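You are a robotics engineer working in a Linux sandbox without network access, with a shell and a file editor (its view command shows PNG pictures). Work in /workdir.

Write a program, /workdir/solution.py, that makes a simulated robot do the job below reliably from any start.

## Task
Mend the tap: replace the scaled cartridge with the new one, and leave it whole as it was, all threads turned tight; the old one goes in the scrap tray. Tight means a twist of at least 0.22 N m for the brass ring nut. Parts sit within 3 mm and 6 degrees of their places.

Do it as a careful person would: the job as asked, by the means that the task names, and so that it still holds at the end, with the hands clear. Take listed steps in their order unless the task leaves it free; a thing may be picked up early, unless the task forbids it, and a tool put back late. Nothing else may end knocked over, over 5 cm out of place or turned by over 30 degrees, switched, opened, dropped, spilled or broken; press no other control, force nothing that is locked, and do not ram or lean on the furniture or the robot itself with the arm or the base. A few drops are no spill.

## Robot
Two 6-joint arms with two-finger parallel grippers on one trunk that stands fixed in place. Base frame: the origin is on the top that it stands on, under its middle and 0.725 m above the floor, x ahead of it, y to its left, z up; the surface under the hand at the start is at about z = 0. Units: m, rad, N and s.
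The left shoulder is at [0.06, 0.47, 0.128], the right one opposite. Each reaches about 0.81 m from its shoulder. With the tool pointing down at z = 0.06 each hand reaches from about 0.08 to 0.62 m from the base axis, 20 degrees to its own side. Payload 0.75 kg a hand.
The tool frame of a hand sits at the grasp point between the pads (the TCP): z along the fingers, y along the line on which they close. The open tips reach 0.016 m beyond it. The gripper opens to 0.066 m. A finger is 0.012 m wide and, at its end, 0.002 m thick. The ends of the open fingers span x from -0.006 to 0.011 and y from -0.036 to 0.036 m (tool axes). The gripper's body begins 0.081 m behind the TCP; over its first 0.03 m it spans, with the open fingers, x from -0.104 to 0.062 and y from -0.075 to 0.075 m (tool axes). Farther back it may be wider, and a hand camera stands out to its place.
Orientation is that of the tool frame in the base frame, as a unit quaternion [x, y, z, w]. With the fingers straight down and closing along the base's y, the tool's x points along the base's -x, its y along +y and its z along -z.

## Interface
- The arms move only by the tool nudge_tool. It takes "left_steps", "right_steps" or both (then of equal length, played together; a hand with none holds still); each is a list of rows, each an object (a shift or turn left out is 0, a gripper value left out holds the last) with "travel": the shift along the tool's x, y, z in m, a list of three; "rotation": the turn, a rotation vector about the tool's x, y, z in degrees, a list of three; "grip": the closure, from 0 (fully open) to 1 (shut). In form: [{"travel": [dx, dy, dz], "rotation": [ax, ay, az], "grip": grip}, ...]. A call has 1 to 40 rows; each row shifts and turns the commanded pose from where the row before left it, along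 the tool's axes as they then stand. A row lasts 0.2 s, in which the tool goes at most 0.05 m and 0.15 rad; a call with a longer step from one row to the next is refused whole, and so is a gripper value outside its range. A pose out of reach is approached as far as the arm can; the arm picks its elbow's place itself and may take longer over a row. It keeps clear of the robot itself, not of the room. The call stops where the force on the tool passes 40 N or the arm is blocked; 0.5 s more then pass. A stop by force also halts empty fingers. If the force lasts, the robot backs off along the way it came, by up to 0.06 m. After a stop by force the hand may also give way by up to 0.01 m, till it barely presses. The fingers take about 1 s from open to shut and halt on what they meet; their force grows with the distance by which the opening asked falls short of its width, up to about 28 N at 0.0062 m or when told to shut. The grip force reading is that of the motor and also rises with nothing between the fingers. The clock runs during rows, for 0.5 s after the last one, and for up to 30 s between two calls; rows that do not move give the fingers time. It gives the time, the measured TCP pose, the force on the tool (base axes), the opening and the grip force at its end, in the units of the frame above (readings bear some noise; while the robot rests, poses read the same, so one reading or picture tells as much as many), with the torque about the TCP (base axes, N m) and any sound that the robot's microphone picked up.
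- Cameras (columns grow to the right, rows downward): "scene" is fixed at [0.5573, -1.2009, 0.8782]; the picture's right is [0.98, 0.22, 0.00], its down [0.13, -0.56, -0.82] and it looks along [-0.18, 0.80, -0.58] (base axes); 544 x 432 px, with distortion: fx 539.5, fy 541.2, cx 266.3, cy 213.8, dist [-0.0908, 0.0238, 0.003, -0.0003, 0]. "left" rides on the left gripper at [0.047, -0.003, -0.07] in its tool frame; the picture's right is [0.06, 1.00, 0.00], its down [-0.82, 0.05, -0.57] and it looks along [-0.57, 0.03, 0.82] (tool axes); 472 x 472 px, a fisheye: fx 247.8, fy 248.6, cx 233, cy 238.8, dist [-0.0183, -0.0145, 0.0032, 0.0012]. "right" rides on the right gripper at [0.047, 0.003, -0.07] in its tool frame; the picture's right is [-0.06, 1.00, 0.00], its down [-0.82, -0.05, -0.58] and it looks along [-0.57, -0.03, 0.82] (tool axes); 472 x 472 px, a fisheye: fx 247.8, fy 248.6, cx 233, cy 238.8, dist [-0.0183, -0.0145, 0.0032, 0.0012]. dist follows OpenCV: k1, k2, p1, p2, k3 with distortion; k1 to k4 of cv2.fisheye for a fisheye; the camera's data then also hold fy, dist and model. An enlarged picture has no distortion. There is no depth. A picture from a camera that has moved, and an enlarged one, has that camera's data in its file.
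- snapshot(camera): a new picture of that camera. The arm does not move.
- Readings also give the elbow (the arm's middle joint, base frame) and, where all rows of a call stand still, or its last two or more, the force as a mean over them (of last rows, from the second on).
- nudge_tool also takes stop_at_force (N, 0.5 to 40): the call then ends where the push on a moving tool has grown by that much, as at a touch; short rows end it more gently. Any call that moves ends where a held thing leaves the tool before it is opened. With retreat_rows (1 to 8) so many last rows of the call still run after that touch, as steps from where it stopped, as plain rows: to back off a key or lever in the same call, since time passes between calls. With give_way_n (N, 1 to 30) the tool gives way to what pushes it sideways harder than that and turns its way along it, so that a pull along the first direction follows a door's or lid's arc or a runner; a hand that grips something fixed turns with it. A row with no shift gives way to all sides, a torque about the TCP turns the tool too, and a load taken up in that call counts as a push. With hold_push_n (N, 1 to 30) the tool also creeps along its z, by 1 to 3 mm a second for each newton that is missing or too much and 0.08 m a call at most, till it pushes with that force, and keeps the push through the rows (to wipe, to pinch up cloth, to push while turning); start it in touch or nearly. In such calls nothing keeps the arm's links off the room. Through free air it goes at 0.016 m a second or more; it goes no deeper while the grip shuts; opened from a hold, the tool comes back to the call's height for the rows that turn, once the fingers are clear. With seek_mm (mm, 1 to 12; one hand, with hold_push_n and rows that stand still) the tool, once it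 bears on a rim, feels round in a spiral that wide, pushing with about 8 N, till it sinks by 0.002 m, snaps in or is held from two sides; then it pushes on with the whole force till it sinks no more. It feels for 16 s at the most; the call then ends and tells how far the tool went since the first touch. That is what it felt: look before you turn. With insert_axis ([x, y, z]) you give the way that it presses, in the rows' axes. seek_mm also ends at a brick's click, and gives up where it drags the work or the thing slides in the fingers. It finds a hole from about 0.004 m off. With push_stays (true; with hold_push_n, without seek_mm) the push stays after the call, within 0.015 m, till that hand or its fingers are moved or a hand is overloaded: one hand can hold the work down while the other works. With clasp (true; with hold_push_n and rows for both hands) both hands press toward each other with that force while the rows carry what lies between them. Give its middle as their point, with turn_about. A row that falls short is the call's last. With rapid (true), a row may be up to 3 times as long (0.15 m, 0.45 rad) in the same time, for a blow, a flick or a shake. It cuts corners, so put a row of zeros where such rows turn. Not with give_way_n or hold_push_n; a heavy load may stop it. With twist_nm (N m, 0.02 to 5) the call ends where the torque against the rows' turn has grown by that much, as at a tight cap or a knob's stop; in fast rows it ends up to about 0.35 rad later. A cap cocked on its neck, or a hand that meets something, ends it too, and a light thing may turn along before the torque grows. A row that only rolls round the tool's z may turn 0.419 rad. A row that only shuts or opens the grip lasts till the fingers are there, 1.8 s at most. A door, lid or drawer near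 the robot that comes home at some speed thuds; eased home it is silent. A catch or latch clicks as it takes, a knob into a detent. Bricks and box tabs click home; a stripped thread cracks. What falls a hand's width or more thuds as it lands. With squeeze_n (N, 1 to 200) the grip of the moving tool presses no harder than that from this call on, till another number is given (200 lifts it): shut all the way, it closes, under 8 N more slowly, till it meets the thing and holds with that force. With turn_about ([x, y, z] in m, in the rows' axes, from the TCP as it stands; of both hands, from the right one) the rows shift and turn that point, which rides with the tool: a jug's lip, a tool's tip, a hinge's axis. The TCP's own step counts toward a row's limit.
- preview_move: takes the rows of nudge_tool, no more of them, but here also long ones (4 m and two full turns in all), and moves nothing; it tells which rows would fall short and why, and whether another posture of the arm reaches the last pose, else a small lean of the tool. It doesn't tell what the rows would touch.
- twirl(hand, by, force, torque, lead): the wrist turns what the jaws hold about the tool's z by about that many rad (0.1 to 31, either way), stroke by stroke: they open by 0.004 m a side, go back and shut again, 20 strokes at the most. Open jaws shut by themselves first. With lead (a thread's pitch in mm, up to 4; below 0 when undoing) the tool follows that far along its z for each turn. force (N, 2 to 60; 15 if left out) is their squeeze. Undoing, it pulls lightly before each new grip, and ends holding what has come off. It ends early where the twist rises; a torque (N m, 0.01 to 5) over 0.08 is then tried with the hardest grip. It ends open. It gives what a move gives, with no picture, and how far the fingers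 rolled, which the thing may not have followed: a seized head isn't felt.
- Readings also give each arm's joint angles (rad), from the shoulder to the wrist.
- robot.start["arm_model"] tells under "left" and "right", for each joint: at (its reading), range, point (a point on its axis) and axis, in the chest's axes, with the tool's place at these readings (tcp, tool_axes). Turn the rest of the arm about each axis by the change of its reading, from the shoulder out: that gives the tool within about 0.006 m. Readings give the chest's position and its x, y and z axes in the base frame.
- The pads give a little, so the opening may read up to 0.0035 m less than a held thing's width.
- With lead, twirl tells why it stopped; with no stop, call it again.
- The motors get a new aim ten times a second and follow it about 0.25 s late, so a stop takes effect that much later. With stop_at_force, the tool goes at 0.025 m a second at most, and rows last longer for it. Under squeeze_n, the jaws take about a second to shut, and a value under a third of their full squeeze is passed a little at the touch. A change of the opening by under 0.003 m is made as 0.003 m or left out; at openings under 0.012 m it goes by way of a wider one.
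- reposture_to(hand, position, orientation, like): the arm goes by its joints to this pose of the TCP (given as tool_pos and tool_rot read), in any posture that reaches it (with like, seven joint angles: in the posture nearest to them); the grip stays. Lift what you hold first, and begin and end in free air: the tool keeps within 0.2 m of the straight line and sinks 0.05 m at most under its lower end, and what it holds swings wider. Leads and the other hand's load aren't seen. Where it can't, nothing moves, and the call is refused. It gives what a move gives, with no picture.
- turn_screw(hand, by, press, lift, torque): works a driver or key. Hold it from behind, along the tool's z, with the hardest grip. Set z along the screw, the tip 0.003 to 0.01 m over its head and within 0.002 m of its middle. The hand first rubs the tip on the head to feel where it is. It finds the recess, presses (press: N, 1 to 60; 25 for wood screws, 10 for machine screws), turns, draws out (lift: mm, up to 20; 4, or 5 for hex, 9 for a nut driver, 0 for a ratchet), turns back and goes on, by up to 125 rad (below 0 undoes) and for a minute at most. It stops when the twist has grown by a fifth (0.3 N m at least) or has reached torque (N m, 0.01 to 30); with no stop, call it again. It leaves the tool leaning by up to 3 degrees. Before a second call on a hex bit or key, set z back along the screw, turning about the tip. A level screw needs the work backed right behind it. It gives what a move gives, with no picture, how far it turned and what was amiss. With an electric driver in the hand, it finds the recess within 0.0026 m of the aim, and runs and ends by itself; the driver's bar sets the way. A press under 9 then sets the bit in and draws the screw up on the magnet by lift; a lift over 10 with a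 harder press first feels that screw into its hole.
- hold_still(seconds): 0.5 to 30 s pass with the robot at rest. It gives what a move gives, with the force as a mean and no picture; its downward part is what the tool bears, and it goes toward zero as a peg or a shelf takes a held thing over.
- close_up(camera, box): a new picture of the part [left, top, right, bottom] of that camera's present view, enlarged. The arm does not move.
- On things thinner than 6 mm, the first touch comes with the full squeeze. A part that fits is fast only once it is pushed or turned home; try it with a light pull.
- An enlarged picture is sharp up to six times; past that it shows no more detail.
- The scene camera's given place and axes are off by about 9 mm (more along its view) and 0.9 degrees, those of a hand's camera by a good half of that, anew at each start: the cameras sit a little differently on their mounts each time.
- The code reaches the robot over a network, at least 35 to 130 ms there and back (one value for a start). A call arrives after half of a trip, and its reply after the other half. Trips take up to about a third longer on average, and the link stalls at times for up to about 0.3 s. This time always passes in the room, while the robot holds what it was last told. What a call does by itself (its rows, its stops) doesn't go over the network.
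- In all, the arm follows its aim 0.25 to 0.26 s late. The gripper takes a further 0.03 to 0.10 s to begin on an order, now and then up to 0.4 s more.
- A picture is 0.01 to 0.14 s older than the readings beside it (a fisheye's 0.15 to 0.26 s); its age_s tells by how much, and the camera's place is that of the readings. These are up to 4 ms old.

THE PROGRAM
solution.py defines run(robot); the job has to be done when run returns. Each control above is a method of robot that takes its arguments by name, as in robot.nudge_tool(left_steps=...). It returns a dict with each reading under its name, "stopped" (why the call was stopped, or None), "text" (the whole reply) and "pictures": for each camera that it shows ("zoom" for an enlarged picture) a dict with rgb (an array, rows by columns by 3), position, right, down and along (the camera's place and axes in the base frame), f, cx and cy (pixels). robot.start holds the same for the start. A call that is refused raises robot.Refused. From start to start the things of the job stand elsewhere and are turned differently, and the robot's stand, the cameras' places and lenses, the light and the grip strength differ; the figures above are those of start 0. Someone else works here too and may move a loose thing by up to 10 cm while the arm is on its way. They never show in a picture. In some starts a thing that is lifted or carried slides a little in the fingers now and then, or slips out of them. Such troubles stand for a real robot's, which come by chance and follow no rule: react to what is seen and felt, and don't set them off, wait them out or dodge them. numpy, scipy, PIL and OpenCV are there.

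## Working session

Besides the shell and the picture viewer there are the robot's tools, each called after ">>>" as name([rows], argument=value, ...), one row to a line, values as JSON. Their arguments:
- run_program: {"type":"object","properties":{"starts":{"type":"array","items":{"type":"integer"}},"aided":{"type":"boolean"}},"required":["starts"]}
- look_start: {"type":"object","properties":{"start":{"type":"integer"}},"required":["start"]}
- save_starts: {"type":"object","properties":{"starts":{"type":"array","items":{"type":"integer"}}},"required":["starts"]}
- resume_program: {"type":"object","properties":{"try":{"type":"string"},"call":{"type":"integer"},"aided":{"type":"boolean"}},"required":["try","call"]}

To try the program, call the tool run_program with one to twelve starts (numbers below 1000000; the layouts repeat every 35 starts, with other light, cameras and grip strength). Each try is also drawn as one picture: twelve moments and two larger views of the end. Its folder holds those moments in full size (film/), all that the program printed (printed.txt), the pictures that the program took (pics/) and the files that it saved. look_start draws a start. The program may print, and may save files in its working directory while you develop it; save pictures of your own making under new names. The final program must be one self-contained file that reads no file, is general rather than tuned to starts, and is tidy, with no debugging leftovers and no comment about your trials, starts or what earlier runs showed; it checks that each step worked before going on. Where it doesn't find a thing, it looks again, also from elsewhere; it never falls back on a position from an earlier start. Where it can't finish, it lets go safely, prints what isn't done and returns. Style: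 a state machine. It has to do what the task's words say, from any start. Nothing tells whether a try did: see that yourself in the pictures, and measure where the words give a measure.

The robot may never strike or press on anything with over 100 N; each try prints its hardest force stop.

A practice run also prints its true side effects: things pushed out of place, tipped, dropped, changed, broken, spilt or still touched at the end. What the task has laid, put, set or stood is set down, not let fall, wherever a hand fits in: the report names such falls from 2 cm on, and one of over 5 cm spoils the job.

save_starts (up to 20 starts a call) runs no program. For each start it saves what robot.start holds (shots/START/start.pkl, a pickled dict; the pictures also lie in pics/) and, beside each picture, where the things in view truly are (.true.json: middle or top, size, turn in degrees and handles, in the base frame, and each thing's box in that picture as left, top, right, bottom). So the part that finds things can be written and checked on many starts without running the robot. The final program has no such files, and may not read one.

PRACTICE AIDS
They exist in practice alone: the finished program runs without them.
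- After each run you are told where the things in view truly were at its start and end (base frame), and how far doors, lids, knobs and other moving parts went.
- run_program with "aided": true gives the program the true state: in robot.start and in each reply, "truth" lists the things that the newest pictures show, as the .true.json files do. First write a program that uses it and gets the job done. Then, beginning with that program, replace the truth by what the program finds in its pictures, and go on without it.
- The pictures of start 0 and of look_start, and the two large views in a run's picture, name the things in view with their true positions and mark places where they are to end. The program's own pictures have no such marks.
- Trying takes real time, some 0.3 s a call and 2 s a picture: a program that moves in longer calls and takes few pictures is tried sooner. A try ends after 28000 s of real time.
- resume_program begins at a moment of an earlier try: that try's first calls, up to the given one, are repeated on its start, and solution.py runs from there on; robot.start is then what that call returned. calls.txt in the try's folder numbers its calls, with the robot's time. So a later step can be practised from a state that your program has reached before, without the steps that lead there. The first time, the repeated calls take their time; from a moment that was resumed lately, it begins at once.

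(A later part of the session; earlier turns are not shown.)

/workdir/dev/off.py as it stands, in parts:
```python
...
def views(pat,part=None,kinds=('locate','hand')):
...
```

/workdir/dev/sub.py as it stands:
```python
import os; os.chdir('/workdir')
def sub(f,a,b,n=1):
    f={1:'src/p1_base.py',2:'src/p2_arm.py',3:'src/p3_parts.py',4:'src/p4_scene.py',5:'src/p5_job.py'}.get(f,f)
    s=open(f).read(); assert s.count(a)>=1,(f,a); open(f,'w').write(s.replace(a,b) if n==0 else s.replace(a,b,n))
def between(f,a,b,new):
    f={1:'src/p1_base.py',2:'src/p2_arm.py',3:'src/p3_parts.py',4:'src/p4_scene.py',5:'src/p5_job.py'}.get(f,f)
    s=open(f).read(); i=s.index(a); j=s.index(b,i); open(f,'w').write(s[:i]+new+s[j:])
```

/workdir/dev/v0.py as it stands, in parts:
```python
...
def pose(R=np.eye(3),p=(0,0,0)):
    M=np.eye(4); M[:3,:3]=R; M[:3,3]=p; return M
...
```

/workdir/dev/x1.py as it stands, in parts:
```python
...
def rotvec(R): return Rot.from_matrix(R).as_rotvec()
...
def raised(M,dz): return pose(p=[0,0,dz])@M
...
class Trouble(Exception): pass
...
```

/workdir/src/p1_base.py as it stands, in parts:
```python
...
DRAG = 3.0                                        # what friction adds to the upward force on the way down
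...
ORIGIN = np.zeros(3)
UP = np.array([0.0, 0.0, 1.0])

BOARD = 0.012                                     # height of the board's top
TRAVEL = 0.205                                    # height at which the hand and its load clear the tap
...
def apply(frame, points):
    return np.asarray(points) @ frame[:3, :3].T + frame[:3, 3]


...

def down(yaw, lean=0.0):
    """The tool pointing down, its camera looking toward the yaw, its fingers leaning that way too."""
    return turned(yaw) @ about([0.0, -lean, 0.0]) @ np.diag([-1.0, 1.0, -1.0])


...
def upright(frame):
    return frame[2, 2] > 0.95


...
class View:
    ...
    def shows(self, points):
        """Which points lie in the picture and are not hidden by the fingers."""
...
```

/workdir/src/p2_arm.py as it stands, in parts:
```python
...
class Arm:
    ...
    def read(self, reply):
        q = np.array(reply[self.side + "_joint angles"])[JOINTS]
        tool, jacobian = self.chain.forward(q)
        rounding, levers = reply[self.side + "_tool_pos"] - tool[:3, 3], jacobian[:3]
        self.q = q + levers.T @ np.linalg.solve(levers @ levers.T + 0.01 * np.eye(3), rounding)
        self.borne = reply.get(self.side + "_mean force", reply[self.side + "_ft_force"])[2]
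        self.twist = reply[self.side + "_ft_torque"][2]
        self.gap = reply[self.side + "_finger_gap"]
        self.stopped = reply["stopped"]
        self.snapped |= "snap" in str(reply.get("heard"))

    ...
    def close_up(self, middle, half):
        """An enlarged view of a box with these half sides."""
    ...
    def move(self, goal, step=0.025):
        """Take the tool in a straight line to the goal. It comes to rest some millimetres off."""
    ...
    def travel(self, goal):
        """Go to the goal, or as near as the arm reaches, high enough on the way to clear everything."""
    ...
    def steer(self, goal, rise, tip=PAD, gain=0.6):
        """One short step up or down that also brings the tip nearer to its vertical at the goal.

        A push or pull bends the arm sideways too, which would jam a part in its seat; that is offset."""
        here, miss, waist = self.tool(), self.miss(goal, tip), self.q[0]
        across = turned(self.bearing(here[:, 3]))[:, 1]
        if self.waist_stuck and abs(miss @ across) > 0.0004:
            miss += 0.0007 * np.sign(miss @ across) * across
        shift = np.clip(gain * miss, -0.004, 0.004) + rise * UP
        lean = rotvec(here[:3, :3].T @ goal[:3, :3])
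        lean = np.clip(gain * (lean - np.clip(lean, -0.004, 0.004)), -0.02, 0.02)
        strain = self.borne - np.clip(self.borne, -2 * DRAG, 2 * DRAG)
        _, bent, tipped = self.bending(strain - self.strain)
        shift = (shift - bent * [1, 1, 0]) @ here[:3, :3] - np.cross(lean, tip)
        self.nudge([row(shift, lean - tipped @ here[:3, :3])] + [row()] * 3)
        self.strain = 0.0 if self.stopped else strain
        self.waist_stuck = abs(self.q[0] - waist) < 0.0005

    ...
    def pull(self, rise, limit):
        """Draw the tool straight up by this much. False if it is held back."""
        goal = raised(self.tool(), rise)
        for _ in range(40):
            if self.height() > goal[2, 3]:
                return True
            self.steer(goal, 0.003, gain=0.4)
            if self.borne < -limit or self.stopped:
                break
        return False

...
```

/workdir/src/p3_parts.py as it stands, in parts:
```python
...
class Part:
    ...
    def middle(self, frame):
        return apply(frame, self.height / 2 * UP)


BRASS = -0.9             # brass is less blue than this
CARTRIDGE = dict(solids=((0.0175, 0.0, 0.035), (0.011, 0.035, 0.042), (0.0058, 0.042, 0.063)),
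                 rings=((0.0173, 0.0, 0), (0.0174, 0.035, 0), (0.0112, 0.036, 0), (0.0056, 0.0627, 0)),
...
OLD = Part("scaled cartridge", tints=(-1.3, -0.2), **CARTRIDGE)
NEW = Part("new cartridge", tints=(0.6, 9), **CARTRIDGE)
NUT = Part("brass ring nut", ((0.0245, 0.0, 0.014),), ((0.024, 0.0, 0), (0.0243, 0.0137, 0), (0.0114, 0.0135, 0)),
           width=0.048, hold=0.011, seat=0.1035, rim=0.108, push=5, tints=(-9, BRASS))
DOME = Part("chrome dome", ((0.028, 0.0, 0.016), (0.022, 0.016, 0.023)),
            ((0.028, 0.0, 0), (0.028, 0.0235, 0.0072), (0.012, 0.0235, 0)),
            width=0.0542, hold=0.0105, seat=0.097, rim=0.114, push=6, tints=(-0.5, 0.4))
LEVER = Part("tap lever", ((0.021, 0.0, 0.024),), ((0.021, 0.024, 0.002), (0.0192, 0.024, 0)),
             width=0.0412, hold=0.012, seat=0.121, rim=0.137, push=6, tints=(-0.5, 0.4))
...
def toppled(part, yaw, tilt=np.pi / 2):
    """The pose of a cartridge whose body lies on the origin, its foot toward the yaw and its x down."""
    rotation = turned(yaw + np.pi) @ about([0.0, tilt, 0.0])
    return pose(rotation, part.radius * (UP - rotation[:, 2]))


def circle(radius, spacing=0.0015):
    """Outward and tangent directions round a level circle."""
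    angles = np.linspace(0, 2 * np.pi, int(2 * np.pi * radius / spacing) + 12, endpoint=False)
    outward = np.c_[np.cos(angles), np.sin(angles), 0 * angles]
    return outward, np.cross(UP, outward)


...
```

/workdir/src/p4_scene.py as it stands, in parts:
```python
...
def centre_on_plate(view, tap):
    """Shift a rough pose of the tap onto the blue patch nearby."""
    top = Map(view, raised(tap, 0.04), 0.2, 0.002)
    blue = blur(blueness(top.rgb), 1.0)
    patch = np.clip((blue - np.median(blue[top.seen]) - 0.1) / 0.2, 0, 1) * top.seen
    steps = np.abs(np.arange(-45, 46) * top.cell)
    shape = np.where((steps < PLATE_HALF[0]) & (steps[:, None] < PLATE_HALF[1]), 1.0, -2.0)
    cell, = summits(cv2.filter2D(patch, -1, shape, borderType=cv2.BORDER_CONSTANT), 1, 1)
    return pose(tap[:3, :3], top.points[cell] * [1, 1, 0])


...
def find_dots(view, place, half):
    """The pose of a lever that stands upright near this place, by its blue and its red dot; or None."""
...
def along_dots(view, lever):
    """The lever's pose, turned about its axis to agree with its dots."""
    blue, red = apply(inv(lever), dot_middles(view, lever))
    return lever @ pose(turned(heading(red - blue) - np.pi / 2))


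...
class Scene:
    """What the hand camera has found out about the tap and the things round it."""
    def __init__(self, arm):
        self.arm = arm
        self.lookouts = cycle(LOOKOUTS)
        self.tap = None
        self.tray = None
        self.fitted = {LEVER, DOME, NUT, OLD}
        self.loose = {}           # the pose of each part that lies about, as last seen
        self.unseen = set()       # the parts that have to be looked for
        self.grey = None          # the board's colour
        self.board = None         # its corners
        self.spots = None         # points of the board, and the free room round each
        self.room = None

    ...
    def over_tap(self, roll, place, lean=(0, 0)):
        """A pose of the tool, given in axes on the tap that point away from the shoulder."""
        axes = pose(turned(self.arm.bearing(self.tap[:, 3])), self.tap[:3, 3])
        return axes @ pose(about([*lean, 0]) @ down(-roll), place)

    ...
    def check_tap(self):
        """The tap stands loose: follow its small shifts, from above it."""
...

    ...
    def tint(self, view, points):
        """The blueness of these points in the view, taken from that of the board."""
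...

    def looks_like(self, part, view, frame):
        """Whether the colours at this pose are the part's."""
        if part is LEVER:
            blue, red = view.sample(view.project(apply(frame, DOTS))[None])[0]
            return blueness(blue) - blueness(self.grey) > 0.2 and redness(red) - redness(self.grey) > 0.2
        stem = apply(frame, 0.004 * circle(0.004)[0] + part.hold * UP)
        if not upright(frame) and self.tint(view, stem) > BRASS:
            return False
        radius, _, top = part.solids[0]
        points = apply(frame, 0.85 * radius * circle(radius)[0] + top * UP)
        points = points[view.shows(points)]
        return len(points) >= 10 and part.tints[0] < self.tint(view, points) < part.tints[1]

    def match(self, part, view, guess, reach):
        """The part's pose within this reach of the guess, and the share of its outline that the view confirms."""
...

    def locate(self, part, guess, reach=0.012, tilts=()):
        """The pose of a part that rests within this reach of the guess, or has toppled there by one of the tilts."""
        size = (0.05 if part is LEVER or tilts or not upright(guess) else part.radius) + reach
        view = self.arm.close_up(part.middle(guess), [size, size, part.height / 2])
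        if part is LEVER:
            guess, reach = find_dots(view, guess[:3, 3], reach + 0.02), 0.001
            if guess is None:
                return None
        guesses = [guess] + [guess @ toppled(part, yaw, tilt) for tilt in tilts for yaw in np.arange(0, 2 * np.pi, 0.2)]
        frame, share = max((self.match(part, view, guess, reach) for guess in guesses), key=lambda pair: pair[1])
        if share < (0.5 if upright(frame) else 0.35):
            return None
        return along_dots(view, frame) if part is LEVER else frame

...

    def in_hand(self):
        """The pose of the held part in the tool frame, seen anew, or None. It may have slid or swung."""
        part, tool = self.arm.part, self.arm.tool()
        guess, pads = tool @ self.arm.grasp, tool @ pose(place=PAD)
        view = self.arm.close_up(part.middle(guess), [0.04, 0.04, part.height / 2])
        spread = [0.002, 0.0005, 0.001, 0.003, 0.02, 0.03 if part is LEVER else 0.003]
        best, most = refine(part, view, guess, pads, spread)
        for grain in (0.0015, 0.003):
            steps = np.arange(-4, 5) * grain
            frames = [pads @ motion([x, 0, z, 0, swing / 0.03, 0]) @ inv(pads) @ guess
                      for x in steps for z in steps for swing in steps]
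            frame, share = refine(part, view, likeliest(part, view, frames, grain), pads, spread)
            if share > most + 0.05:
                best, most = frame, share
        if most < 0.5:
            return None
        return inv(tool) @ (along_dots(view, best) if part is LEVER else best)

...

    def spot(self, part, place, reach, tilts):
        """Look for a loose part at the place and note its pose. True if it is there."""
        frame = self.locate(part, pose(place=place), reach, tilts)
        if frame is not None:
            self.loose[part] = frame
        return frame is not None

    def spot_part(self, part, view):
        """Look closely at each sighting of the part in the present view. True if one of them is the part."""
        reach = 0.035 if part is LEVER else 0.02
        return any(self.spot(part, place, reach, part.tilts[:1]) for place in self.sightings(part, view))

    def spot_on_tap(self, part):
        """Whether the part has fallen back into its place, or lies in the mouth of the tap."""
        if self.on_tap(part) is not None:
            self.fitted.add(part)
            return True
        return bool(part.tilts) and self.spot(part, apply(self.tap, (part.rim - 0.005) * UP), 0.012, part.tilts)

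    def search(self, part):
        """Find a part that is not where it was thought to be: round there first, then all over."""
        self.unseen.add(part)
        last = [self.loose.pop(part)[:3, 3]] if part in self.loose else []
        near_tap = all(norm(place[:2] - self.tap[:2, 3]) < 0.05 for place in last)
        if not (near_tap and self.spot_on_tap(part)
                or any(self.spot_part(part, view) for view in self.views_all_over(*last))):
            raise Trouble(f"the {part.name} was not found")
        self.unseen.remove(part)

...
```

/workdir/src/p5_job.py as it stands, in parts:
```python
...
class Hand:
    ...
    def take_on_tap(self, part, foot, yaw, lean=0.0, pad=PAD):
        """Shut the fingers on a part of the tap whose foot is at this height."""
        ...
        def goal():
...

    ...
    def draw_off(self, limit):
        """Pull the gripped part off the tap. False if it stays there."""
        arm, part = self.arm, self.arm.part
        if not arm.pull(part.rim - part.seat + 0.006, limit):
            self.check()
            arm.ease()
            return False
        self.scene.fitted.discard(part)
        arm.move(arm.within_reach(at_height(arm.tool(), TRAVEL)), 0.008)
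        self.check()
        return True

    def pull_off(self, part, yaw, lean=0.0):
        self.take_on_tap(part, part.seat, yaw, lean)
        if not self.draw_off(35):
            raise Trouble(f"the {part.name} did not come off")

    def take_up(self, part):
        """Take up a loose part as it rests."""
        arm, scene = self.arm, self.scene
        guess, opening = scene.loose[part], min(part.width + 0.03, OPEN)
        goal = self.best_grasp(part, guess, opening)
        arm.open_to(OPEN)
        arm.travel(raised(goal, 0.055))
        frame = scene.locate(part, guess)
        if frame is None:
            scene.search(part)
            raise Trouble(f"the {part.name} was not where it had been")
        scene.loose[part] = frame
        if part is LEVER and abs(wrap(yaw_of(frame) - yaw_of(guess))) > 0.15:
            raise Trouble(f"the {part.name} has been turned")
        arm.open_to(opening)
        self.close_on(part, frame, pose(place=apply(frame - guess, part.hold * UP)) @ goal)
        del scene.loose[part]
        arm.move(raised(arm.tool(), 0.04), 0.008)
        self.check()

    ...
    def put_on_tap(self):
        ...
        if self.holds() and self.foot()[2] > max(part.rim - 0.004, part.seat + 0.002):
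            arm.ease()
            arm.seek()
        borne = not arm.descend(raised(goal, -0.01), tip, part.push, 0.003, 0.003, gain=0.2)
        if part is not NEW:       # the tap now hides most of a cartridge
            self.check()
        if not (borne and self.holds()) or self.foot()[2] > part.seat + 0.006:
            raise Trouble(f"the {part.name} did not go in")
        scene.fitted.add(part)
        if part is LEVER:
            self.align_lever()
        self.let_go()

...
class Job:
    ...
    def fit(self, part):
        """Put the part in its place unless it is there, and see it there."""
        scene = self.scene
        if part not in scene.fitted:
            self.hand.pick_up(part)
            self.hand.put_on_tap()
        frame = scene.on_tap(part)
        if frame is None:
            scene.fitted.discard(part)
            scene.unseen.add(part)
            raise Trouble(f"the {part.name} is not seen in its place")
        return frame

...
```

View /workdir/pics/a.png

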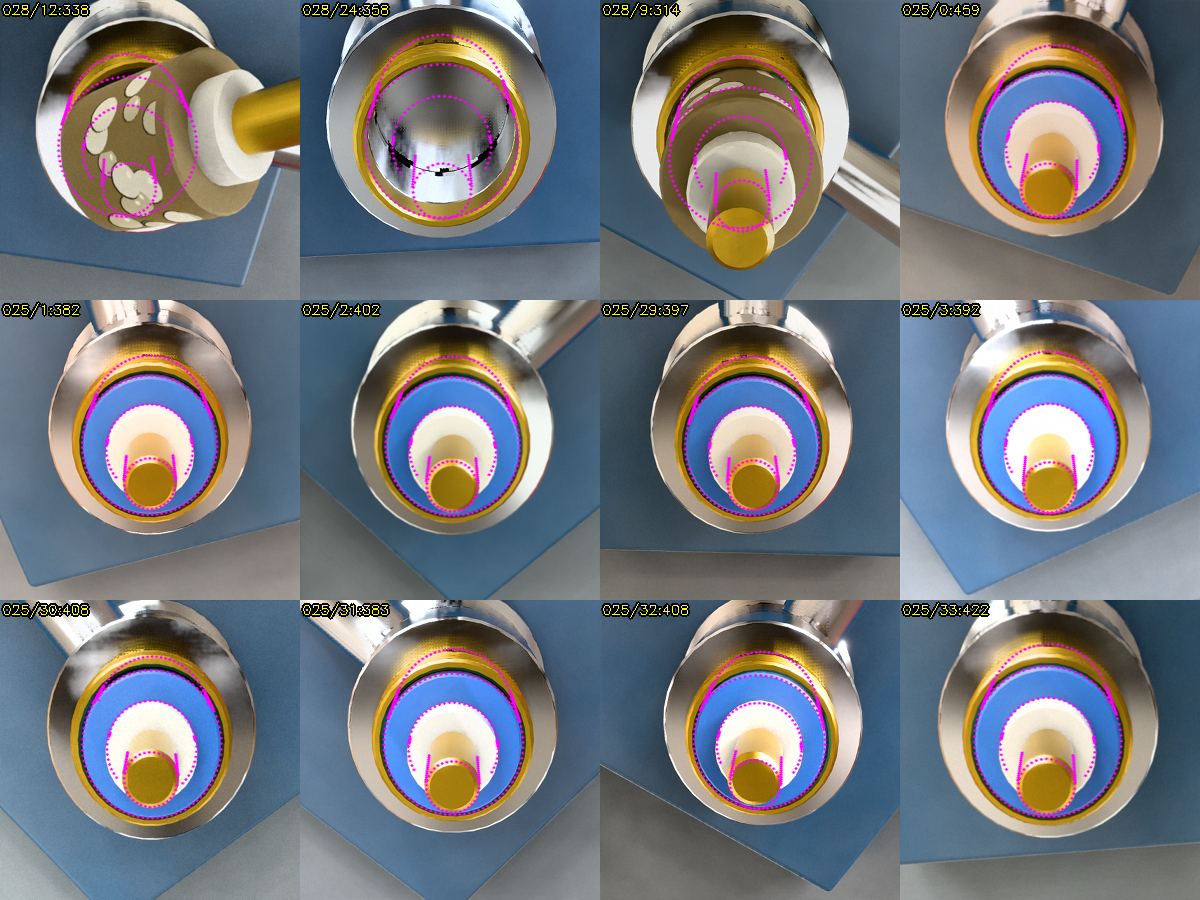

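```bash
cd /workdir && rm -rf src_029 && cp -r src src_029 && cat > /tmp/e.py <<'E'
exec(open('/workdir/dev/sub.py').read())
# calmer pull
sub(2,'''        self.borne = reply.get(self.side + "_mean force", reply[self.side + "_ft_force"])[2]
''','''        force = np.array(reply.get(self.side + "_mean force", reply[self.side + "_ft_force"]))
        self.borne, self.aside = force[2], force * LEVEL
''')
sub(1,'''UP = np.array([0.0, 0.0, 1.0])
''','''UP = np.array([0.0, 0.0, 1.0])
LEVEL = np.array([1.0, 1.0, 0.0])
''')
for f in (2,4): sub(f,'* [1, 1, 0]','* LEVEL',0)
sub(1,'''def down(yaw, lean=0.0):''','''def beyond(values, slack):
    """By how much the values exceed the slack, either way."""
    return values - np.clip(values, -slack, slack)


def down(yaw, lean=0.0):''')
sub(2,'''        lean = rotvec(here[:3, :3].T @ goal[:3, :3])
        lean = np.clip(gain * (lean - np.clip(lean, -0.004, 0.004)), -0.02, 0.02)
        strain = self.borne - np.clip(self.borne, -2 * DRAG, 2 * DRAG)
''','''        lean = np.clip(gain * beyond(rotvec(here[:3, :3].T @ goal[:3, :3]), 0.004), -0.02, 0.02)
        strain = beyond(self.borne, 2 * DRAG)
        if rise > 0 > strain:      # the joints' friction makes the reading of a steady pull waver
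            strain = min(strain, self.strain)
''')
sub(2,'''        """Draw the tool straight up by this much. False if it is held back."""''','''        """Draw the tool up by this much, giving way to what pushes it aside. False if it is held back."""''')
sub(2,'''            self.steer(goal, 0.003, gain=0.4)
''','''            self.steer(pose(place=beyond(self.aside, 2 * DRAG) / 1500) @ goal, 0.003, gain=0.4)
''')
# stem colour, heights
sub(4,'''        if not upright(frame) and self.tint(view, stem) > BRASS:''','''        if part in (OLD, NEW) and self.tint(view, stem) > BRASS:''')
between(4,'    def locate(self','    def in_hand','''    def locate(self, part, guess, reach=0.012, changes=()):
        """The pose of a part that rests within this reach of the guess, as it is or after one of the changes."""
        size = (0.05 if part is LEVER or changes or not upright(guess) else part.radius) + reach
        view = self.arm.close_up(part.middle(guess), [size, size, part.height / 2])
        if part is LEVER:
            guess, reach = find_dots(view, guess[:3, 3], reach + 0.02), 0.001
            if guess is None:
                return None
        matches = [self.match(part, view, guess @ change, reach) for change in (pose(), *changes)]
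        frame, share = max(matches, key=lambda pair: pair[1])
        if share < (0.5 if upright(frame) else 0.35):
            return None
        return along_dots(view, frame) if part is LEVER else frame

    def on_tap(self, part):
        """The pose of the part if it is seen upright on the tap, else None. A cartridge may be only part way in."""
        rises = [pose(place=rise * UP) for rise in np.arange(0.006, 0.031, 0.006) if part in (OLD, NEW)]
        for roll in (0.0, 1.2, -1.2):
            self.arm.travel(self.over_tap(roll, [0, 0, part.seat + part.height + 0.05]))
            self.check_tap()
            frame = self.locate(part, raised(self.tap, part.seat), 0.003, rises)
            if frame is not None:
                return frame
        return None

''')
between(4,'    def spot(self','    def spot_part','''    def spot(self, part, place, reach, tilts):
        """Look for a loose part, upright or toppled by one of the tilts, and note its pose. True if it is there."""
        falls = [toppled(part, yaw, tilt) for tilt in tilts for yaw in np.arange(0, 2 * np.pi, 0.2)]
        frame = self.locate(part, pose(place=place), reach, falls)
        if frame is not None:
            self.loose[part] = frame
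        return frame is not None

''')
between(4,'    def spot_on_tap','    def search','''    def spot_on_tap(self, part):
        """Whether the part has fallen back into its place, or sticks or lies in the mouth of the tap."""
        frame = self.on_tap(part)
        if frame is None:
            return part in (OLD, NEW) and self.spot(part, apply(self.tap, (part.rim - 0.005) * UP), 0.012, part.tilts)
        if part.seated(frame):
            self.fitted.add(part)
        else:
            self.loose[part] = frame
        return True

''')
sub(3,'''        return apply(frame, self.height / 2 * UP)
''','''        return apply(frame, self.height / 2 * UP)

    def seated(self, frame):
        return frame[2, 3] < self.seat + 0.009
''')
sub(5,'''        frame = scene.on_tap(part)
        if frame is None:
''','''        frame = scene.on_tap(part)
        if frame is None or not part.seated(frame):
''')
E
python /tmp/e.py && cat > dev/t3.py <<'E'
import sys
exec(open('/workdir/dev/off.py').read()); exec(open('/workdir/src/p4_scene.py').read())
def scene(d):
    s=Scene.__new__(Scene); s.grey=d['grey']; s.tap=d['tap']; s.arm=types.SimpleNamespace(close_up=lambda *a:d['v']); return s
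for part in (OLD,NEW):
  for d in views('02[4578]*',part,('locate',)):
    G=d['G']; loc=apply(inv(d['tap']),G[:3,3])
    if norm(loc[:2])>.002 or abs(loc[2]-.074)>.001 or d.get('grey') is None: continue
    t=d['true']; tt=None if t is None else (apply(inv(d['tap']),t[0])*1000).round(0); s=scene(d)
    print(d['id'],part.name[:3],tt,t and t[2],np.array([s.match(part,d['v'],raised(G,r),.003)[1] for r in np.arange(0,.031,.006)]))
bad=0;n=0
for part in (OLD,NEW):
  for d in views('02[45678]*',part,('locate',)):
    if d['F'] is None or not upright(d['F']) or d.get('grey') is None: continue
    s=scene(d); n+=1; t=s.tint(d['v'],apply(d['F'], 0.004 * circle(0.004)[0] + part.hold * UP))
    if t>-1.3: print('stem',d['id'],part.name,round(t,2),d['true'] and (part.middle(d['F'])-d['true'][0])*1000, d['v'].shows(apply(d['F'],[part.hold*UP])))
print(n)
E
python dev/t3.py
```

```text
027/12:319 sca [-14.  -9. 125.] 62 [0. 0. 0. 0. 0. 0.]
027/12:324 sca [-14.  -9. 125.] 62 [0. 0. 0. 0. 0. 0.]
027/12:329 sca [-14.  -9. 125.] 62 [0. 0. 0. 0. 0. 0.]
028/12:328 sca [-12. -10. 127.] 51 [0. 0. 0. 0. 0. 0.]
028/12:333 sca [-13. -10. 127.] 51 [0. 0. 0. 0. 0. 0.]
028/12:338 sca [-13. -10. 127.] 51 [0. 0. 0. 0. 0. 0.]
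028/19:330 sca [-13.   7. 124.] 69 [0. 0. 0. 0. 0. 0.]
028/19:334 sca [-13.   6. 124.] 69 [0. 0. 0. 0. 0. 0.]
028/19:338 sca [-13.   6. 124.] 69 [0. 0. 0. 0. 0. 0.]
028/24:350 sca [-167.   37.   29.] 90 [0. 0. 0. 0. 0. 0.]
028/24:354 sca [-167.   37.   29.] 90 [0. 0. 0. 0. 0. 0.]
028/24:358 sca [-167.   37.   29.] 90 [0. 0. 0. 0. 0. 0.]
028/3:349 sca [-16.  -3. 127.] 51 [0. 0. 0. 0. 0. 0.]
028/3:353 sca [-16.  -3. 127.] 51 [0. 0. 0. 0. 0. 0.]
028/3:357 sca [-16.  -3. 127.] 51 [0. 0. 0. 0. 0. 0.]
028/3:368 sca [-15.  -3. 127.] 51 [0. 0. 0. 0. 0. 0.]
028/3:372 sca [-16.  -3. 127.] 51 [0. 0. 0. 0. 0. 0.]
028/3:376 sca [-15.  -3. 127.] 51 [0. 0. 0. 0. 0. 0.]
028/30:350 sca [ 11.  11. 124.] 73 [0. 0. 0. 0. 0. 0.]
028/30:354 sca [ 11.  11. 124.] 73 [0. 0. 0. 0. 0. 0.]
028/30:358 sca [ 11.  11. 124.] 73 [0. 0. 0. 0. 0. 0.]
028/33:368 sca [-16.   2. 126.] 55 [0. 0. 0. 0. 0. 0.]
028/33:372 sca [-16.   2. 126.] 55 [0. 0. 0. 0. 0. 0.]
028/33:376 sca [-16.   2. 126.] 55 [0. 0. 0. 0. 0. 0.]
028/33:387 sca [-16.   2. 126.] 55 [0. 0. 0. 0. 0. 0.]
028/33:391 sca [-16.   2. 126.] 55 [0. 0. 0. 0. 0. 0.]
028/33:395 sca [-16.   2. 126.] 55 [0. 0. 0. 0. 0. 0.]
028/33:412 sca [-16.   2. 126.] 55 [0. 0. 0. 0. 0. 0.]
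028/33:416 sca [-16.   2. 126.] 55 [0. 0. 0. 0. 0. 0.]
028/33:420 sca [-16.   1. 126.] 55 [0. 0. 0. 0. 0. 0.]
028/33:437 sca [-16.   2. 126.] 55 [0. 0. 0. 0. 0. 0.]
028/33:441 sca [-16.   2. 126.] 55 [0. 0. 0. 0. 0. 0.]
028/33:445 sca [-16.   2. 126.] 55 [0. 0. 0. 0. 0. 0.]
028/33:462 sca [-16.   2. 126.] 55 [0. 0. 0. 0. 0. 0.]
028/33:466 sca [-16.   2. 126.] 55 [0. 0. 0. 0. 0. 0.]
028/33:470 sca [-16.   2. 126.] 55 [0. 0. 0. 0. 0. 0.]
028/33:487 sca [-16.   2. 126.] 55 [0. 0. 0. 0. 0. 0.]
028/33:491 sca [-16.   2. 126.] 55 [0. 0. 0. 0. 0. 0.]
028/33:495 sca [-16.   2. 126.] 55 [0. 0. 0. 0. 0. 0.]
028/9:306 sca [  1.   1. 130.] 1 [0.   0.   0.55 0.64 0.88 0.68]
028/9:310 sca [  1.   1. 130.] 1 [0.49 0.   0.54 0.68 0.84 0.72]
028/9:314 sca [  0.   0. 130.] 1 [0.51 0.51 0.64 0.66 0.85 0.77]
024/11:382 new [ -0.  -0. 106.] 0 [0.84 0.71 0.63 0.52 0.   0.  ]
024/16:404 new [ -1.  -1. 106.] 0 [0.83 0.73 0.68 0.58 0.   0.  ]
024/17:456 new [  1.  -0. 106.] 0 [0.75 0.75 0.72 0.54 0.   0.  ]
024/18:407 new [ -1.  -0. 106.] 0 [0.77 0.77 0.7  0.55 0.   0.  ]
024/19:414 new [  0.   0. 106.] 1 [0.78 0.83 0.66 0.56 0.   0.  ]
024/20:387 new [ -0.   1. 106.] 0 [0.84 0.8  0.65 0.5  0.   0.  ]
024/22:400 new [ -2.   0. 106.] 0 [0.77 0.8  0.73 0.53 0.   0.  ]
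024/23:399 new [ -0.  -1. 106.] 0 [0.82 0.77 0.7  0.56 0.   0.  ]
024/25:399 new [ -0.  -0. 106.] 1 [0.86 0.85 0.69 0.64 0.   0.  ]
024/26:399 new [  0.  -0. 106.] 0 [0.84 0.79 0.65 0.58 0.   0.  ]
024/28:418 new [ -0.  -1. 106.] 2 [0.83 0.7  0.68 0.57 0.   0.  ]
025/0:459 new [ -1.   0. 106.] 0 [0.78 0.71 0.68 0.53 0.   0.  ]
025/1:382 new [ -1.  -1. 106.] 0 [0.82 0.79 0.7  0.61 0.   0.  ]
025/2:402 new [  1.   0. 106.] 0 [0.83 0.76 0.69 0.54 0.   0.  ]
025/29:397 new [  1.   0. 106.] 0 [0.83 0.73 0.72 0.57 0.   0.  ]
025/3:392 new [ -0.  -1. 106.] 0 [0.78 0.69 0.55 0.54 0.   0.  ]
025/30:408 new [  0.   0. 106.] 0 [0.8  0.74 0.72 0.61 0.   0.  ]
025/31:383 new [  0.  -0. 106.] 0 [0.83 0.79 0.72 0.52 0.   0.  ]
025/32:408 new [ -2.   1. 106.] 2 [0.78 0.76 0.6  0.65 0.   0.  ]
025/33:422 new [ -1.   0. 106.] 0 [0.79 0.75 0.74 0.51 0.   0.  ]
025/34:402 new [  1.  -0. 106.] 0 [0.85 0.8  0.68 0.6  0.   0.  ]
025/9:392 new [  0.   0. 106.] 0 [0.78 0.76 0.67 0.57 0.   0.  ]
027/21:541 new [ -0.   1. 106.] 2 [0.85 0.83 0.75 0.64 0.   0.  ]
027/29:436 new [  1.   0. 106.] 0 [0.86 0.76 0.72 0.54 0.   0.  ]
027/5:482 new [  1.  -0. 106.] 3 [0.78 0.8  0.71 0.56 0.   0.  ]
027/8:532 new [  0.  -1. 106.] 1 [0.76 0.82 0.65 0.52 0.   0.  ]
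028/19:541 new [  0.  -0. 106.] 0 [0.83 0.72 0.69 0.6  0.   0.  ]
028/3:661 new [ -1.  -0. 106.] 0 [0.76 0.7  0.6  0.54 0.   0.  ]
stem 028/12:338 scaled cartridge -0.4 [ 11.56  15.47 -21.54] [ True]
stem 028/24:358 scaled cartridge -0.1 [ -5.16 170.45  76.97] [ True]
stem 028/30:492 scaled cartridge -1.0 [-2.23 -3.46 -0.75] [ True]
stem 028/9:314 scaled cartridge -1.11 [ -1.24   2.58 -24.39] [ True]
stem 024/23:27 new cartridge -1.15 [-1.15 -1.07 -0.85] [ True]
stem 024/25:330 new cartridge -1.26 [ 0.82 -0.57 -1.41] [ True]
stem 025/0:376 new cartridge -1.11 [-2.15 -1.   -0.7 ] [ True]
stem 025/1:29 new cartridge -1.05 [-0.55 -0.51 -0.73] [ True]
stem 025/2:329 new cartridge -1.3 [-1.4   0.34 -0.84] [ True]
stem 025/9:29 new cartridge -1.18 [ 0.38  0.27 -0.81] [ True]
stem 026/0:238 new cartridge -1.23 [ 1.45 -1.52 -0.6 ] [ True]
stem 026/0:404 new cartridge -1.14 [ 1.68 -1.41 -0.59] [ True]
stem 026/0:491 new cartridge -1.19 [ 1.32 -1.   -0.54] [ True]
stem 026/9:29 new cartridge -1.24 [ 0.07  0.46 -0.67] [ True]
stem 027/12:30 new cartridge -1.3 [ 1.75 -0.09 -0.72] [ True]
stem 027/9:29 new cartridge -1.25 [ 0.2   0.43 -0.64] [ True]
stem 028/12:30 new cartridge -1.23 [ 2.03  0.12 -0.66] [ True]
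stem 028/3:585 new cartridge -0.57 [ 0.7  -0.24 -0.41] [ True]
stem 028/9:29 new cartridge -1.23 [ 0.34  0.46 -0.74] [ True]
172
```

```bash
cd /workdir && cat > /tmp/e.py <<'E'
exec(open('/workdir/dev/sub.py').read())
sub(3,'''
    def seated(self, frame):
        return frame[2, 3] < self.seat + 0.009
''','')
sub(5,'''        if frame is None or not part.seated(frame):
            scene.fitted.discard(part)
''','''        if frame is None:
''')
sub(4,'''        stem = apply(frame, 0.004 * circle(0.004)[0] + part.hold * UP)
''','''        stem = apply(frame, 0.004 * circle(0.004)[0] + (part.height if upright(frame) else part.hold) * UP)
''')
between(4,'    def on_tap(self','    def in_hand','''    def on_tap(self, part, rises=()):
        """The pose of the part if it is seen in its place on the tap, or over it by one of the rises; else None."""
        for roll in (0.0, 1.2, -1.2):
            self.arm.travel(self.over_tap(roll, [0, 0, part.seat + part.height + 0.05]))
            self.check_tap()
            frame = self.locate(part, raised(self.tap, part.seat), 0.003, [pose(place=rise * UP) for rise in rises])
            if frame is not None:
                return frame
        return None

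''')
between(4,'    def spot_on_tap','    def search','''    def spot_on_tap(self, part):
        """Whether the part is in its place. A cartridge may also be part way in, or lie in the mouth of the tap."""
        cartridge = part in (OLD, NEW)
        frame = self.on_tap(part, np.arange(0.01, 0.031, 0.005) if cartridge else ())
        if frame is None:
            return cartridge and self.spot(part, apply(self.tap, (part.rim - 0.005) * UP), 0.012, part.tilts)
        self.fitted[part] = frame[2, 3]
        return True

''')
sub(4,'''        self.fitted = {LEVER, DOME, NUT, OLD}
''','''        self.fitted = {part: part.seat for part in (LEVER, DOME, NUT, OLD)}    # in the tap, at these heights
''')
sub(4,'''        self.unseen.add(part)
        last =''','''        self.unseen.add(part)
        self.fitted.pop(part, None)
        last =''')
sub(5,'''        self.scene.fitted.discard(part)
        arm.move(''','''        del self.scene.fitted[part]
        self.scene.unseen.discard(part)
        arm.move(''')
sub(5,'''        self.take_on_tap(part, part.seat, yaw, lean)
''','''        self.scene.unseen.add(part)       # unless it comes off in the fingers
        self.take_on_tap(part, self.scene.fitted[part], yaw, lean)
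''')
sub(5,'''        scene.fitted.add(part)
''','''        scene.fitted[part] = part.seat
''')
sub(5,'''            scene.fitted.discard(part)
            scene.loose[part]''','''            scene.loose[part]''')
E
python /tmp/e.py; grep -n "fitted" src/*.py; sed -i 's/0.004)\[0\] + part.hold \* UP))$/0.004)[0] + part.height * UP))/' dev/t3.py; python dev/t3.py | grep -E "^stem|028/9|^[0-9]+$"
```

```text
src/p4_scene.py:142:        self.fitted = {part: part.seat for part in (LEVER, DOME, NUT, OLD)}    # in the tap, at these heights
src/p4_scene.py:348:        self.fitted[part] = frame[2, 3]
src/p4_scene.py:354:        self.fitted.pop(part, None)
src/p5_job.py:80:        del self.scene.fitted[part]
src/p5_job.py:88:        self.take_on_tap(part, self.scene.fitted[part], yaw, lean)
src/p5_job.py:224:        scene.fitted[part] = part.seat
src/p5_job.py:353:        if self.hand.holds() and part not in scene.fitted:
src/p5_job.py:356:        if part is not None and not (self.hand.holds() and part in scene.fitted):
src/p5_job.py:402:        if LEVER in self.scene.fitted:
src/p5_job.py:408:        if DOME in self.scene.fitted:
src/p5_job.py:414:        if NUT in self.scene.fitted:
src/p5_job.py:422:            if OLD in scene.fitted:
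src/p5_job.py:436:        if part not in scene.fitted:
028/9:306 sca [  1.   1. 130.] 1 [0.44 0.52 0.55 0.64 0.88 0.68]
028/9:310 sca [  1.   1. 130.] 1 [0.49 0.53 0.54 0.68 0.84 0.72]
028/9:314 sca [  0.   0. 130.] 1 [0.51 0.51 0.64 0.66 0.85 0.77]
stem 028/12:338 scaled cartridge -0.3 [ 11.56  15.47 -21.54] [ True]
stem 028/24:358 scaled cartridge -0.11 [ -5.16 170.45  76.97] [ True]
stem 028/30:492 scaled cartridge -1.01 [-2.23 -3.46 -0.75] [ True]
stem 024/23:27 new cartridge -0.98 [-1.15 -1.07 -0.85] [ True]
stem 025/1:29 new cartridge -0.77 [-0.55 -0.51 -0.73] [ True]
stem 025/9:29 new cartridge -0.81 [ 0.38  0.27 -0.81] [ True]
stem 026/0:238 new cartridge -1.24 [ 1.45 -1.52 -0.6 ] [ True]
stem 026/0:404 new cartridge -1.16 [ 1.68 -1.41 -0.59] [ True]
stem 026/0:491 new cartridge -1.18 [ 1.32 -1.   -0.54] [ True]
stem 026/9:29 new cartridge -0.77 [ 0.07  0.46 -0.67] [ True]
stem 027/12:30 new cartridge -1.18 [ 1.75 -0.09 -0.72] [ True]
stem 027/8:30 new cartridge -1.23 [ 0.66  0.7  -0.82] [ True]
stem 027/9:29 new cartridge -0.77 [ 0.2   0.43 -0.64] [ True]
stem 028/12:30 new cartridge -1.17 [ 2.03  0.12 -0.66] [ True]
stem 028/3:585 new cartridge -0.58 [ 0.7  -0.24 -0.41] [ True]
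stem 028/9:29 new cartridge -0.78 [ 0.34  0.46 -0.74] [ True]
172
```

```bash
cd /workdir && cat > /tmp/e.py <<'E'
exec(open('/workdir/dev/sub.py').read())
sub(4,'(part.height if upright(frame) else part.hold) * UP','part.hold * UP')
sub(4,'if part in (OLD, NEW) and self.tint(view, stem) > BRASS:','if (part is OLD or not upright(frame)) and self.tint(view, stem) > BRASS:')
sub(5,'''            scene.search(part)
            raise Trouble(f"the {part.name} was not where it had been")
''','''            scene.search(part)
            frame = scene.loose.get(part)
            if frame is None or norm(apply(frame - guess, part.hold * UP)) > 0.008:
                raise Trouble(f"the {part.name} was not where it had been")
            arm.travel(raised(goal, 0.055))
''')
E
python /tmp/e.py; tools/mk
```

```text
(no output)
```

>>> run_program(starts=[28,27,5,21,12,8], aided=true)

```text
start 28: the program ran to its end; ended at 1109 s after 781 calls; force stops 0; side effects: none; picture: runs/030_start28/film.png
truly, at the start (base frame, m): mixer tap body middle [0.324, -0.064, 0.06], turned -87.0 degrees; new cartridge middle [0.369, 0.103, 0.044], turned -36.0 degrees; chrome dome middle [0.356, -0.063, 0.109], turned -87.0 degrees; tap lever middle [0.329, -0.064, 0.133], turned -87.0 degrees; scrap tray top [0.216, 0.134, 0.016], turned -68.0 degrees; plumbing board middle [0.294, -0.075, 0.006], turned -84.0 degrees; scrap tray middle [0.216, 0.134, 0.025], turned -68.0 degrees; tap leaflet middle [0.595, -0.043, 0.133], turned -91.0 degrees
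truly, at the end (base frame, m): mixer tap body middle [0.324, -0.065, 0.06], turned -87.0 degrees; new cartridge middle [0.356, -0.064, 0.106], turned -69.0 degrees; brass ring nut middle [0.403, -0.248, 0.019], turned 19.0 degrees; chrome dome middle [0.222, -0.162, 0.024], turned -75.0 degrees; tap lever middle [0.29, -0.237, 0.024], turned -44.0 degrees; scaled cartridge middle [0.217, 0.132, 0.048], turned -70.0 degrees; scrap tray top [0.216, 0.134, 0.016], turned -68.0 degrees; plumbing board middle [0.294, -0.075, 0.006], turned -84.0 degrees; tap leaflet middle [0.595, -0.043, 0.133], turned -91.0 degrees; scrap tray middle [0.216, 0.134, 0.025], turned -68.0 degrees
Not done: the step 'screw nut on' and all after it, because a pose is out of reach.

start 27: the program ran to its end; ended at 1166 s after 760 calls; force stops 0; side effects: none; picture: runs/030_start27/film.png
truly, at the start (base frame, m): mixer tap body middle [0.191, -0.034, 0.06], turned -93.0 degrees; new cartridge middle [0.318, 0.092, 0.044], turned 128.0 degrees; chrome dome middle [0.222, -0.036, 0.109], turned -93.0 degrees; tap lever middle [0.195, -0.034, 0.133], turned -93.0 degrees; scrap tray top [0.182, 0.169, 0.016], turned -117.0 degrees; plumbing board middle [0.281, -0.013, 0.006], turned -85.0 degrees; scrap tray middle [0.182, 0.169, 0.025], turned -117.0 degrees; tap leaflet middle [0.579, -0.078, 0.133], turned -90.0 degrees
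truly, at the end (base frame, m): mixer tap body middle [0.191, -0.035, 0.06], turned -93.0 degrees; new cartridge middle [0.222, -0.037, 0.105], turned 126.0 degrees; chrome dome middle [0.222, -0.037, 0.109], turned -95.0 degrees; tap lever middle [0.195, -0.036, 0.133], turned -92.0 degrees; scaled cartridge middle [0.181, 0.169, 0.048], turned -92.0 degrees; scrap tray top [0.182, 0.168, 0.016], turned -117.0 degrees; plumbing board middle [0.281, -0.014, 0.006], turned -85.0 degrees; scrap tray middle [0.182, 0.168, 0.025], turned -117.0 degrees; tap leaflet middle [0.579, -0.078, 0.133], turned -90.0 degrees
The tap is mended, and the scaled cartridge is in the scrap tray.

start 5: the program ran to its end; ended at 589 s after 530 calls; force stops 0; side effects: none; picture: runs/030_start5/film.png
truly, at the start (base frame, m): mixer tap body middle [0.286, -0.053, 0.06], turned -124.0 degrees; new cartridge middle [0.351, 0.123, 0.044], turned 178.0 degrees; chrome dome middle [0.312, -0.071, 0.109], turned -124.0 degrees; tap lever middle [0.29, -0.056, 0.133], turned -124.0 degrees; scrap tray top [0.233, 0.157, 0.016], turned -109.0 degrees; scrap tray middle [0.233, 0.157, 0.025], turned -109.0 degrees; plumbing board middle [0.308, -0.004, 0.006], turned -89.0 degrees; tap leaflet middle [0.6, 0.04, 0.133], turned -89.0 degrees
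truly, at the end (base frame, m): mixer tap body middle [0.286, -0.053, 0.06], turned -124.0 degrees; new cartridge middle [0.351, 0.123, 0.044], turned 178.0 degrees; chrome dome middle [0.312, -0.071, 0.109], turned -124.0 degrees; tap lever middle [0.434, -0.216, 0.024], turned -159.0 degrees; scaled cartridge middle [0.312, -0.071, 0.105], turned -124.0 degrees; scrap tray top [0.233, 0.157, 0.016], turned -109.0 degrees; tap leaflet middle [0.6, 0.04, 0.133], turned -89.0 degrees; plumbing board middle [0.308, -0.004, 0.006], turned -89.0 degrees; scrap tray middle [0.233, 0.157, 0.025], turned -109.0 degrees
Not done: the step 'take lever off' and all after it, because the tap lever was not found.

start 21: the program ran to its end; ended at 1180 s after 767 calls; force stops 0; side effects: none; picture: runs/030_start21/film.png
truly, at the start (base frame, m): mixer tap body middle [0.301, -0.078, 0.06], turned -49.0 degrees; new cartridge middle [0.348, 0.114, 0.044], turned 84.0 degrees; chrome dome middle [0.325, -0.058, 0.109], turned -49.0 degrees; tap lever middle [0.305, -0.075, 0.133], turned -49.0 degrees; scrap tray top [0.2, 0.155, 0.016], turned -81.0 degrees; scrap tray middle [0.2, 0.155, 0.025], turned -81.0 degrees; plumbing board middle [0.292, -0.001, 0.006], turned -88.0 degrees; tap leaflet middle [0.584, -0.101, 0.133], turned -92.0 degrees
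truly, at the end (base frame, m): mixer tap body middle [0.301, -0.079, 0.06], turned -49.0 degrees; new cartridge middle [0.325, -0.058, 0.105], turned 74.0 degrees; chrome dome middle [0.325, -0.058, 0.109], turned -46.0 degrees; tap lever middle [0.305, -0.076, 0.133], turned -48.0 degrees; scaled cartridge middle [0.202, 0.151, 0.048], turned -27.0 degrees; scrap tray top [0.2, 0.155, 0.016], turned -81.0 degrees; plumbing board middle [0.292, -0.001, 0.006], turned -88.0 degrees; tap leaflet middle [0.584, -0.101, 0.133], turned -92.0 degrees; scrap tray middle [0.2, 0.155, 0.025], turned -81.0 degrees
The tap is mended, and the scaled cartridge is in the scrap tray.

start 12: the program ran to its end; ended at 1114 s after 751 calls; force stops 0; side effects: none; picture: runs/030_start12/film.png
truly, at the start (base frame, m): mixer tap body middle [0.329, -0.095, 0.06], turned -71.0 degrees; new cartridge middle [0.379, 0.077, 0.044], turned -97.0 degrees; chrome dome middle [0.359, -0.084, 0.109], turned -71.0 degrees; tap lever middle [0.333, -0.093, 0.133], turned -71.0 degrees; scrap tray top [0.235, 0.097, 0.016], turned -114.0 degrees; scrap tray middle [0.235, 0.097, 0.025], turned -114.0 degrees; plumbing board middle [0.307, -0.076, 0.006], turned -88.0 degrees; tap leaflet middle [0.591, -0.031, 0.133], turned -93.0 degrees
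truly, at the end (base frame, m): mixer tap body middle [0.329, -0.095, 0.06], turned -71.0 degrees; new cartridge middle [0.358, -0.085, 0.105], turned -104.0 degrees; chrome dome middle [0.358, -0.085, 0.109], turned -71.0 degrees; tap lever middle [0.333, -0.094, 0.133], turned -69.0 degrees; scaled cartridge middle [0.237, 0.096, 0.048], turned -50.0 degrees; scrap tray top [0.234, 0.096, 0.016], turned -114.0 degrees; plumbing board middle [0.307, -0.077, 0.006], turned -88.0 degrees; tap leaflet middle [0.591, -0.031, 0.133], turned -93.0 degrees; scrap tray middle [0.234, 0.096, 0.025], turned -114.0 degrees
The tap is mended, and the scaled cartridge is in the scrap tray.

start 8: the program ran to its end; ended at 1191 s after 764 calls; force stops 0; side effects: none; picture: runs/030_start8/film.png
truly, at the start (base frame, m): mixer tap body middle [0.323, -0.102, 0.06], turned -108.0 degrees; new cartridge middle [0.346, 0.07, 0.044], turned -173.0 degrees; chrome dome middle [0.353, -0.112, 0.109], turned -108.0 degrees; tap lever middle [0.327, -0.104, 0.133], turned -108.0 degrees; scrap tray top [0.215, 0.108, 0.016], turned -91.0 degrees; scrap tray middle [0.215, 0.108, 0.025], turned -91.0 degrees; plumbing board middle [0.309, -0.079, 0.006], turned -88.0 degrees; tap leaflet middle [0.587, -0.065, 0.133], turned -90.0 degrees
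truly, at the end (base frame, m): mixer tap body middle [0.323, -0.104, 0.06], turned -109.0 degrees; new cartridge middle [0.353, -0.114, 0.105], turned 174.0 degrees; chrome dome middle [0.353, -0.114, 0.109], turned -116.0 degrees; tap lever middle [0.327, -0.105, 0.133], turned -108.0 degrees; scaled cartridge middle [0.213, 0.108, 0.048], turned -84.0 degrees; scrap tray top [0.215, 0.108, 0.016], turned -91.0 degrees; plumbing board middle [0.308, -0.079, 0.006], turned -88.0 degrees; tap leaflet middle [0.587, -0.065, 0.133], turned -90.0 degrees; scrap tray middle [0.215, 0.108, 0.025], turned -91.0 degrees
The tap is mended, and the scaled cartridge is in the scrap tray.
```

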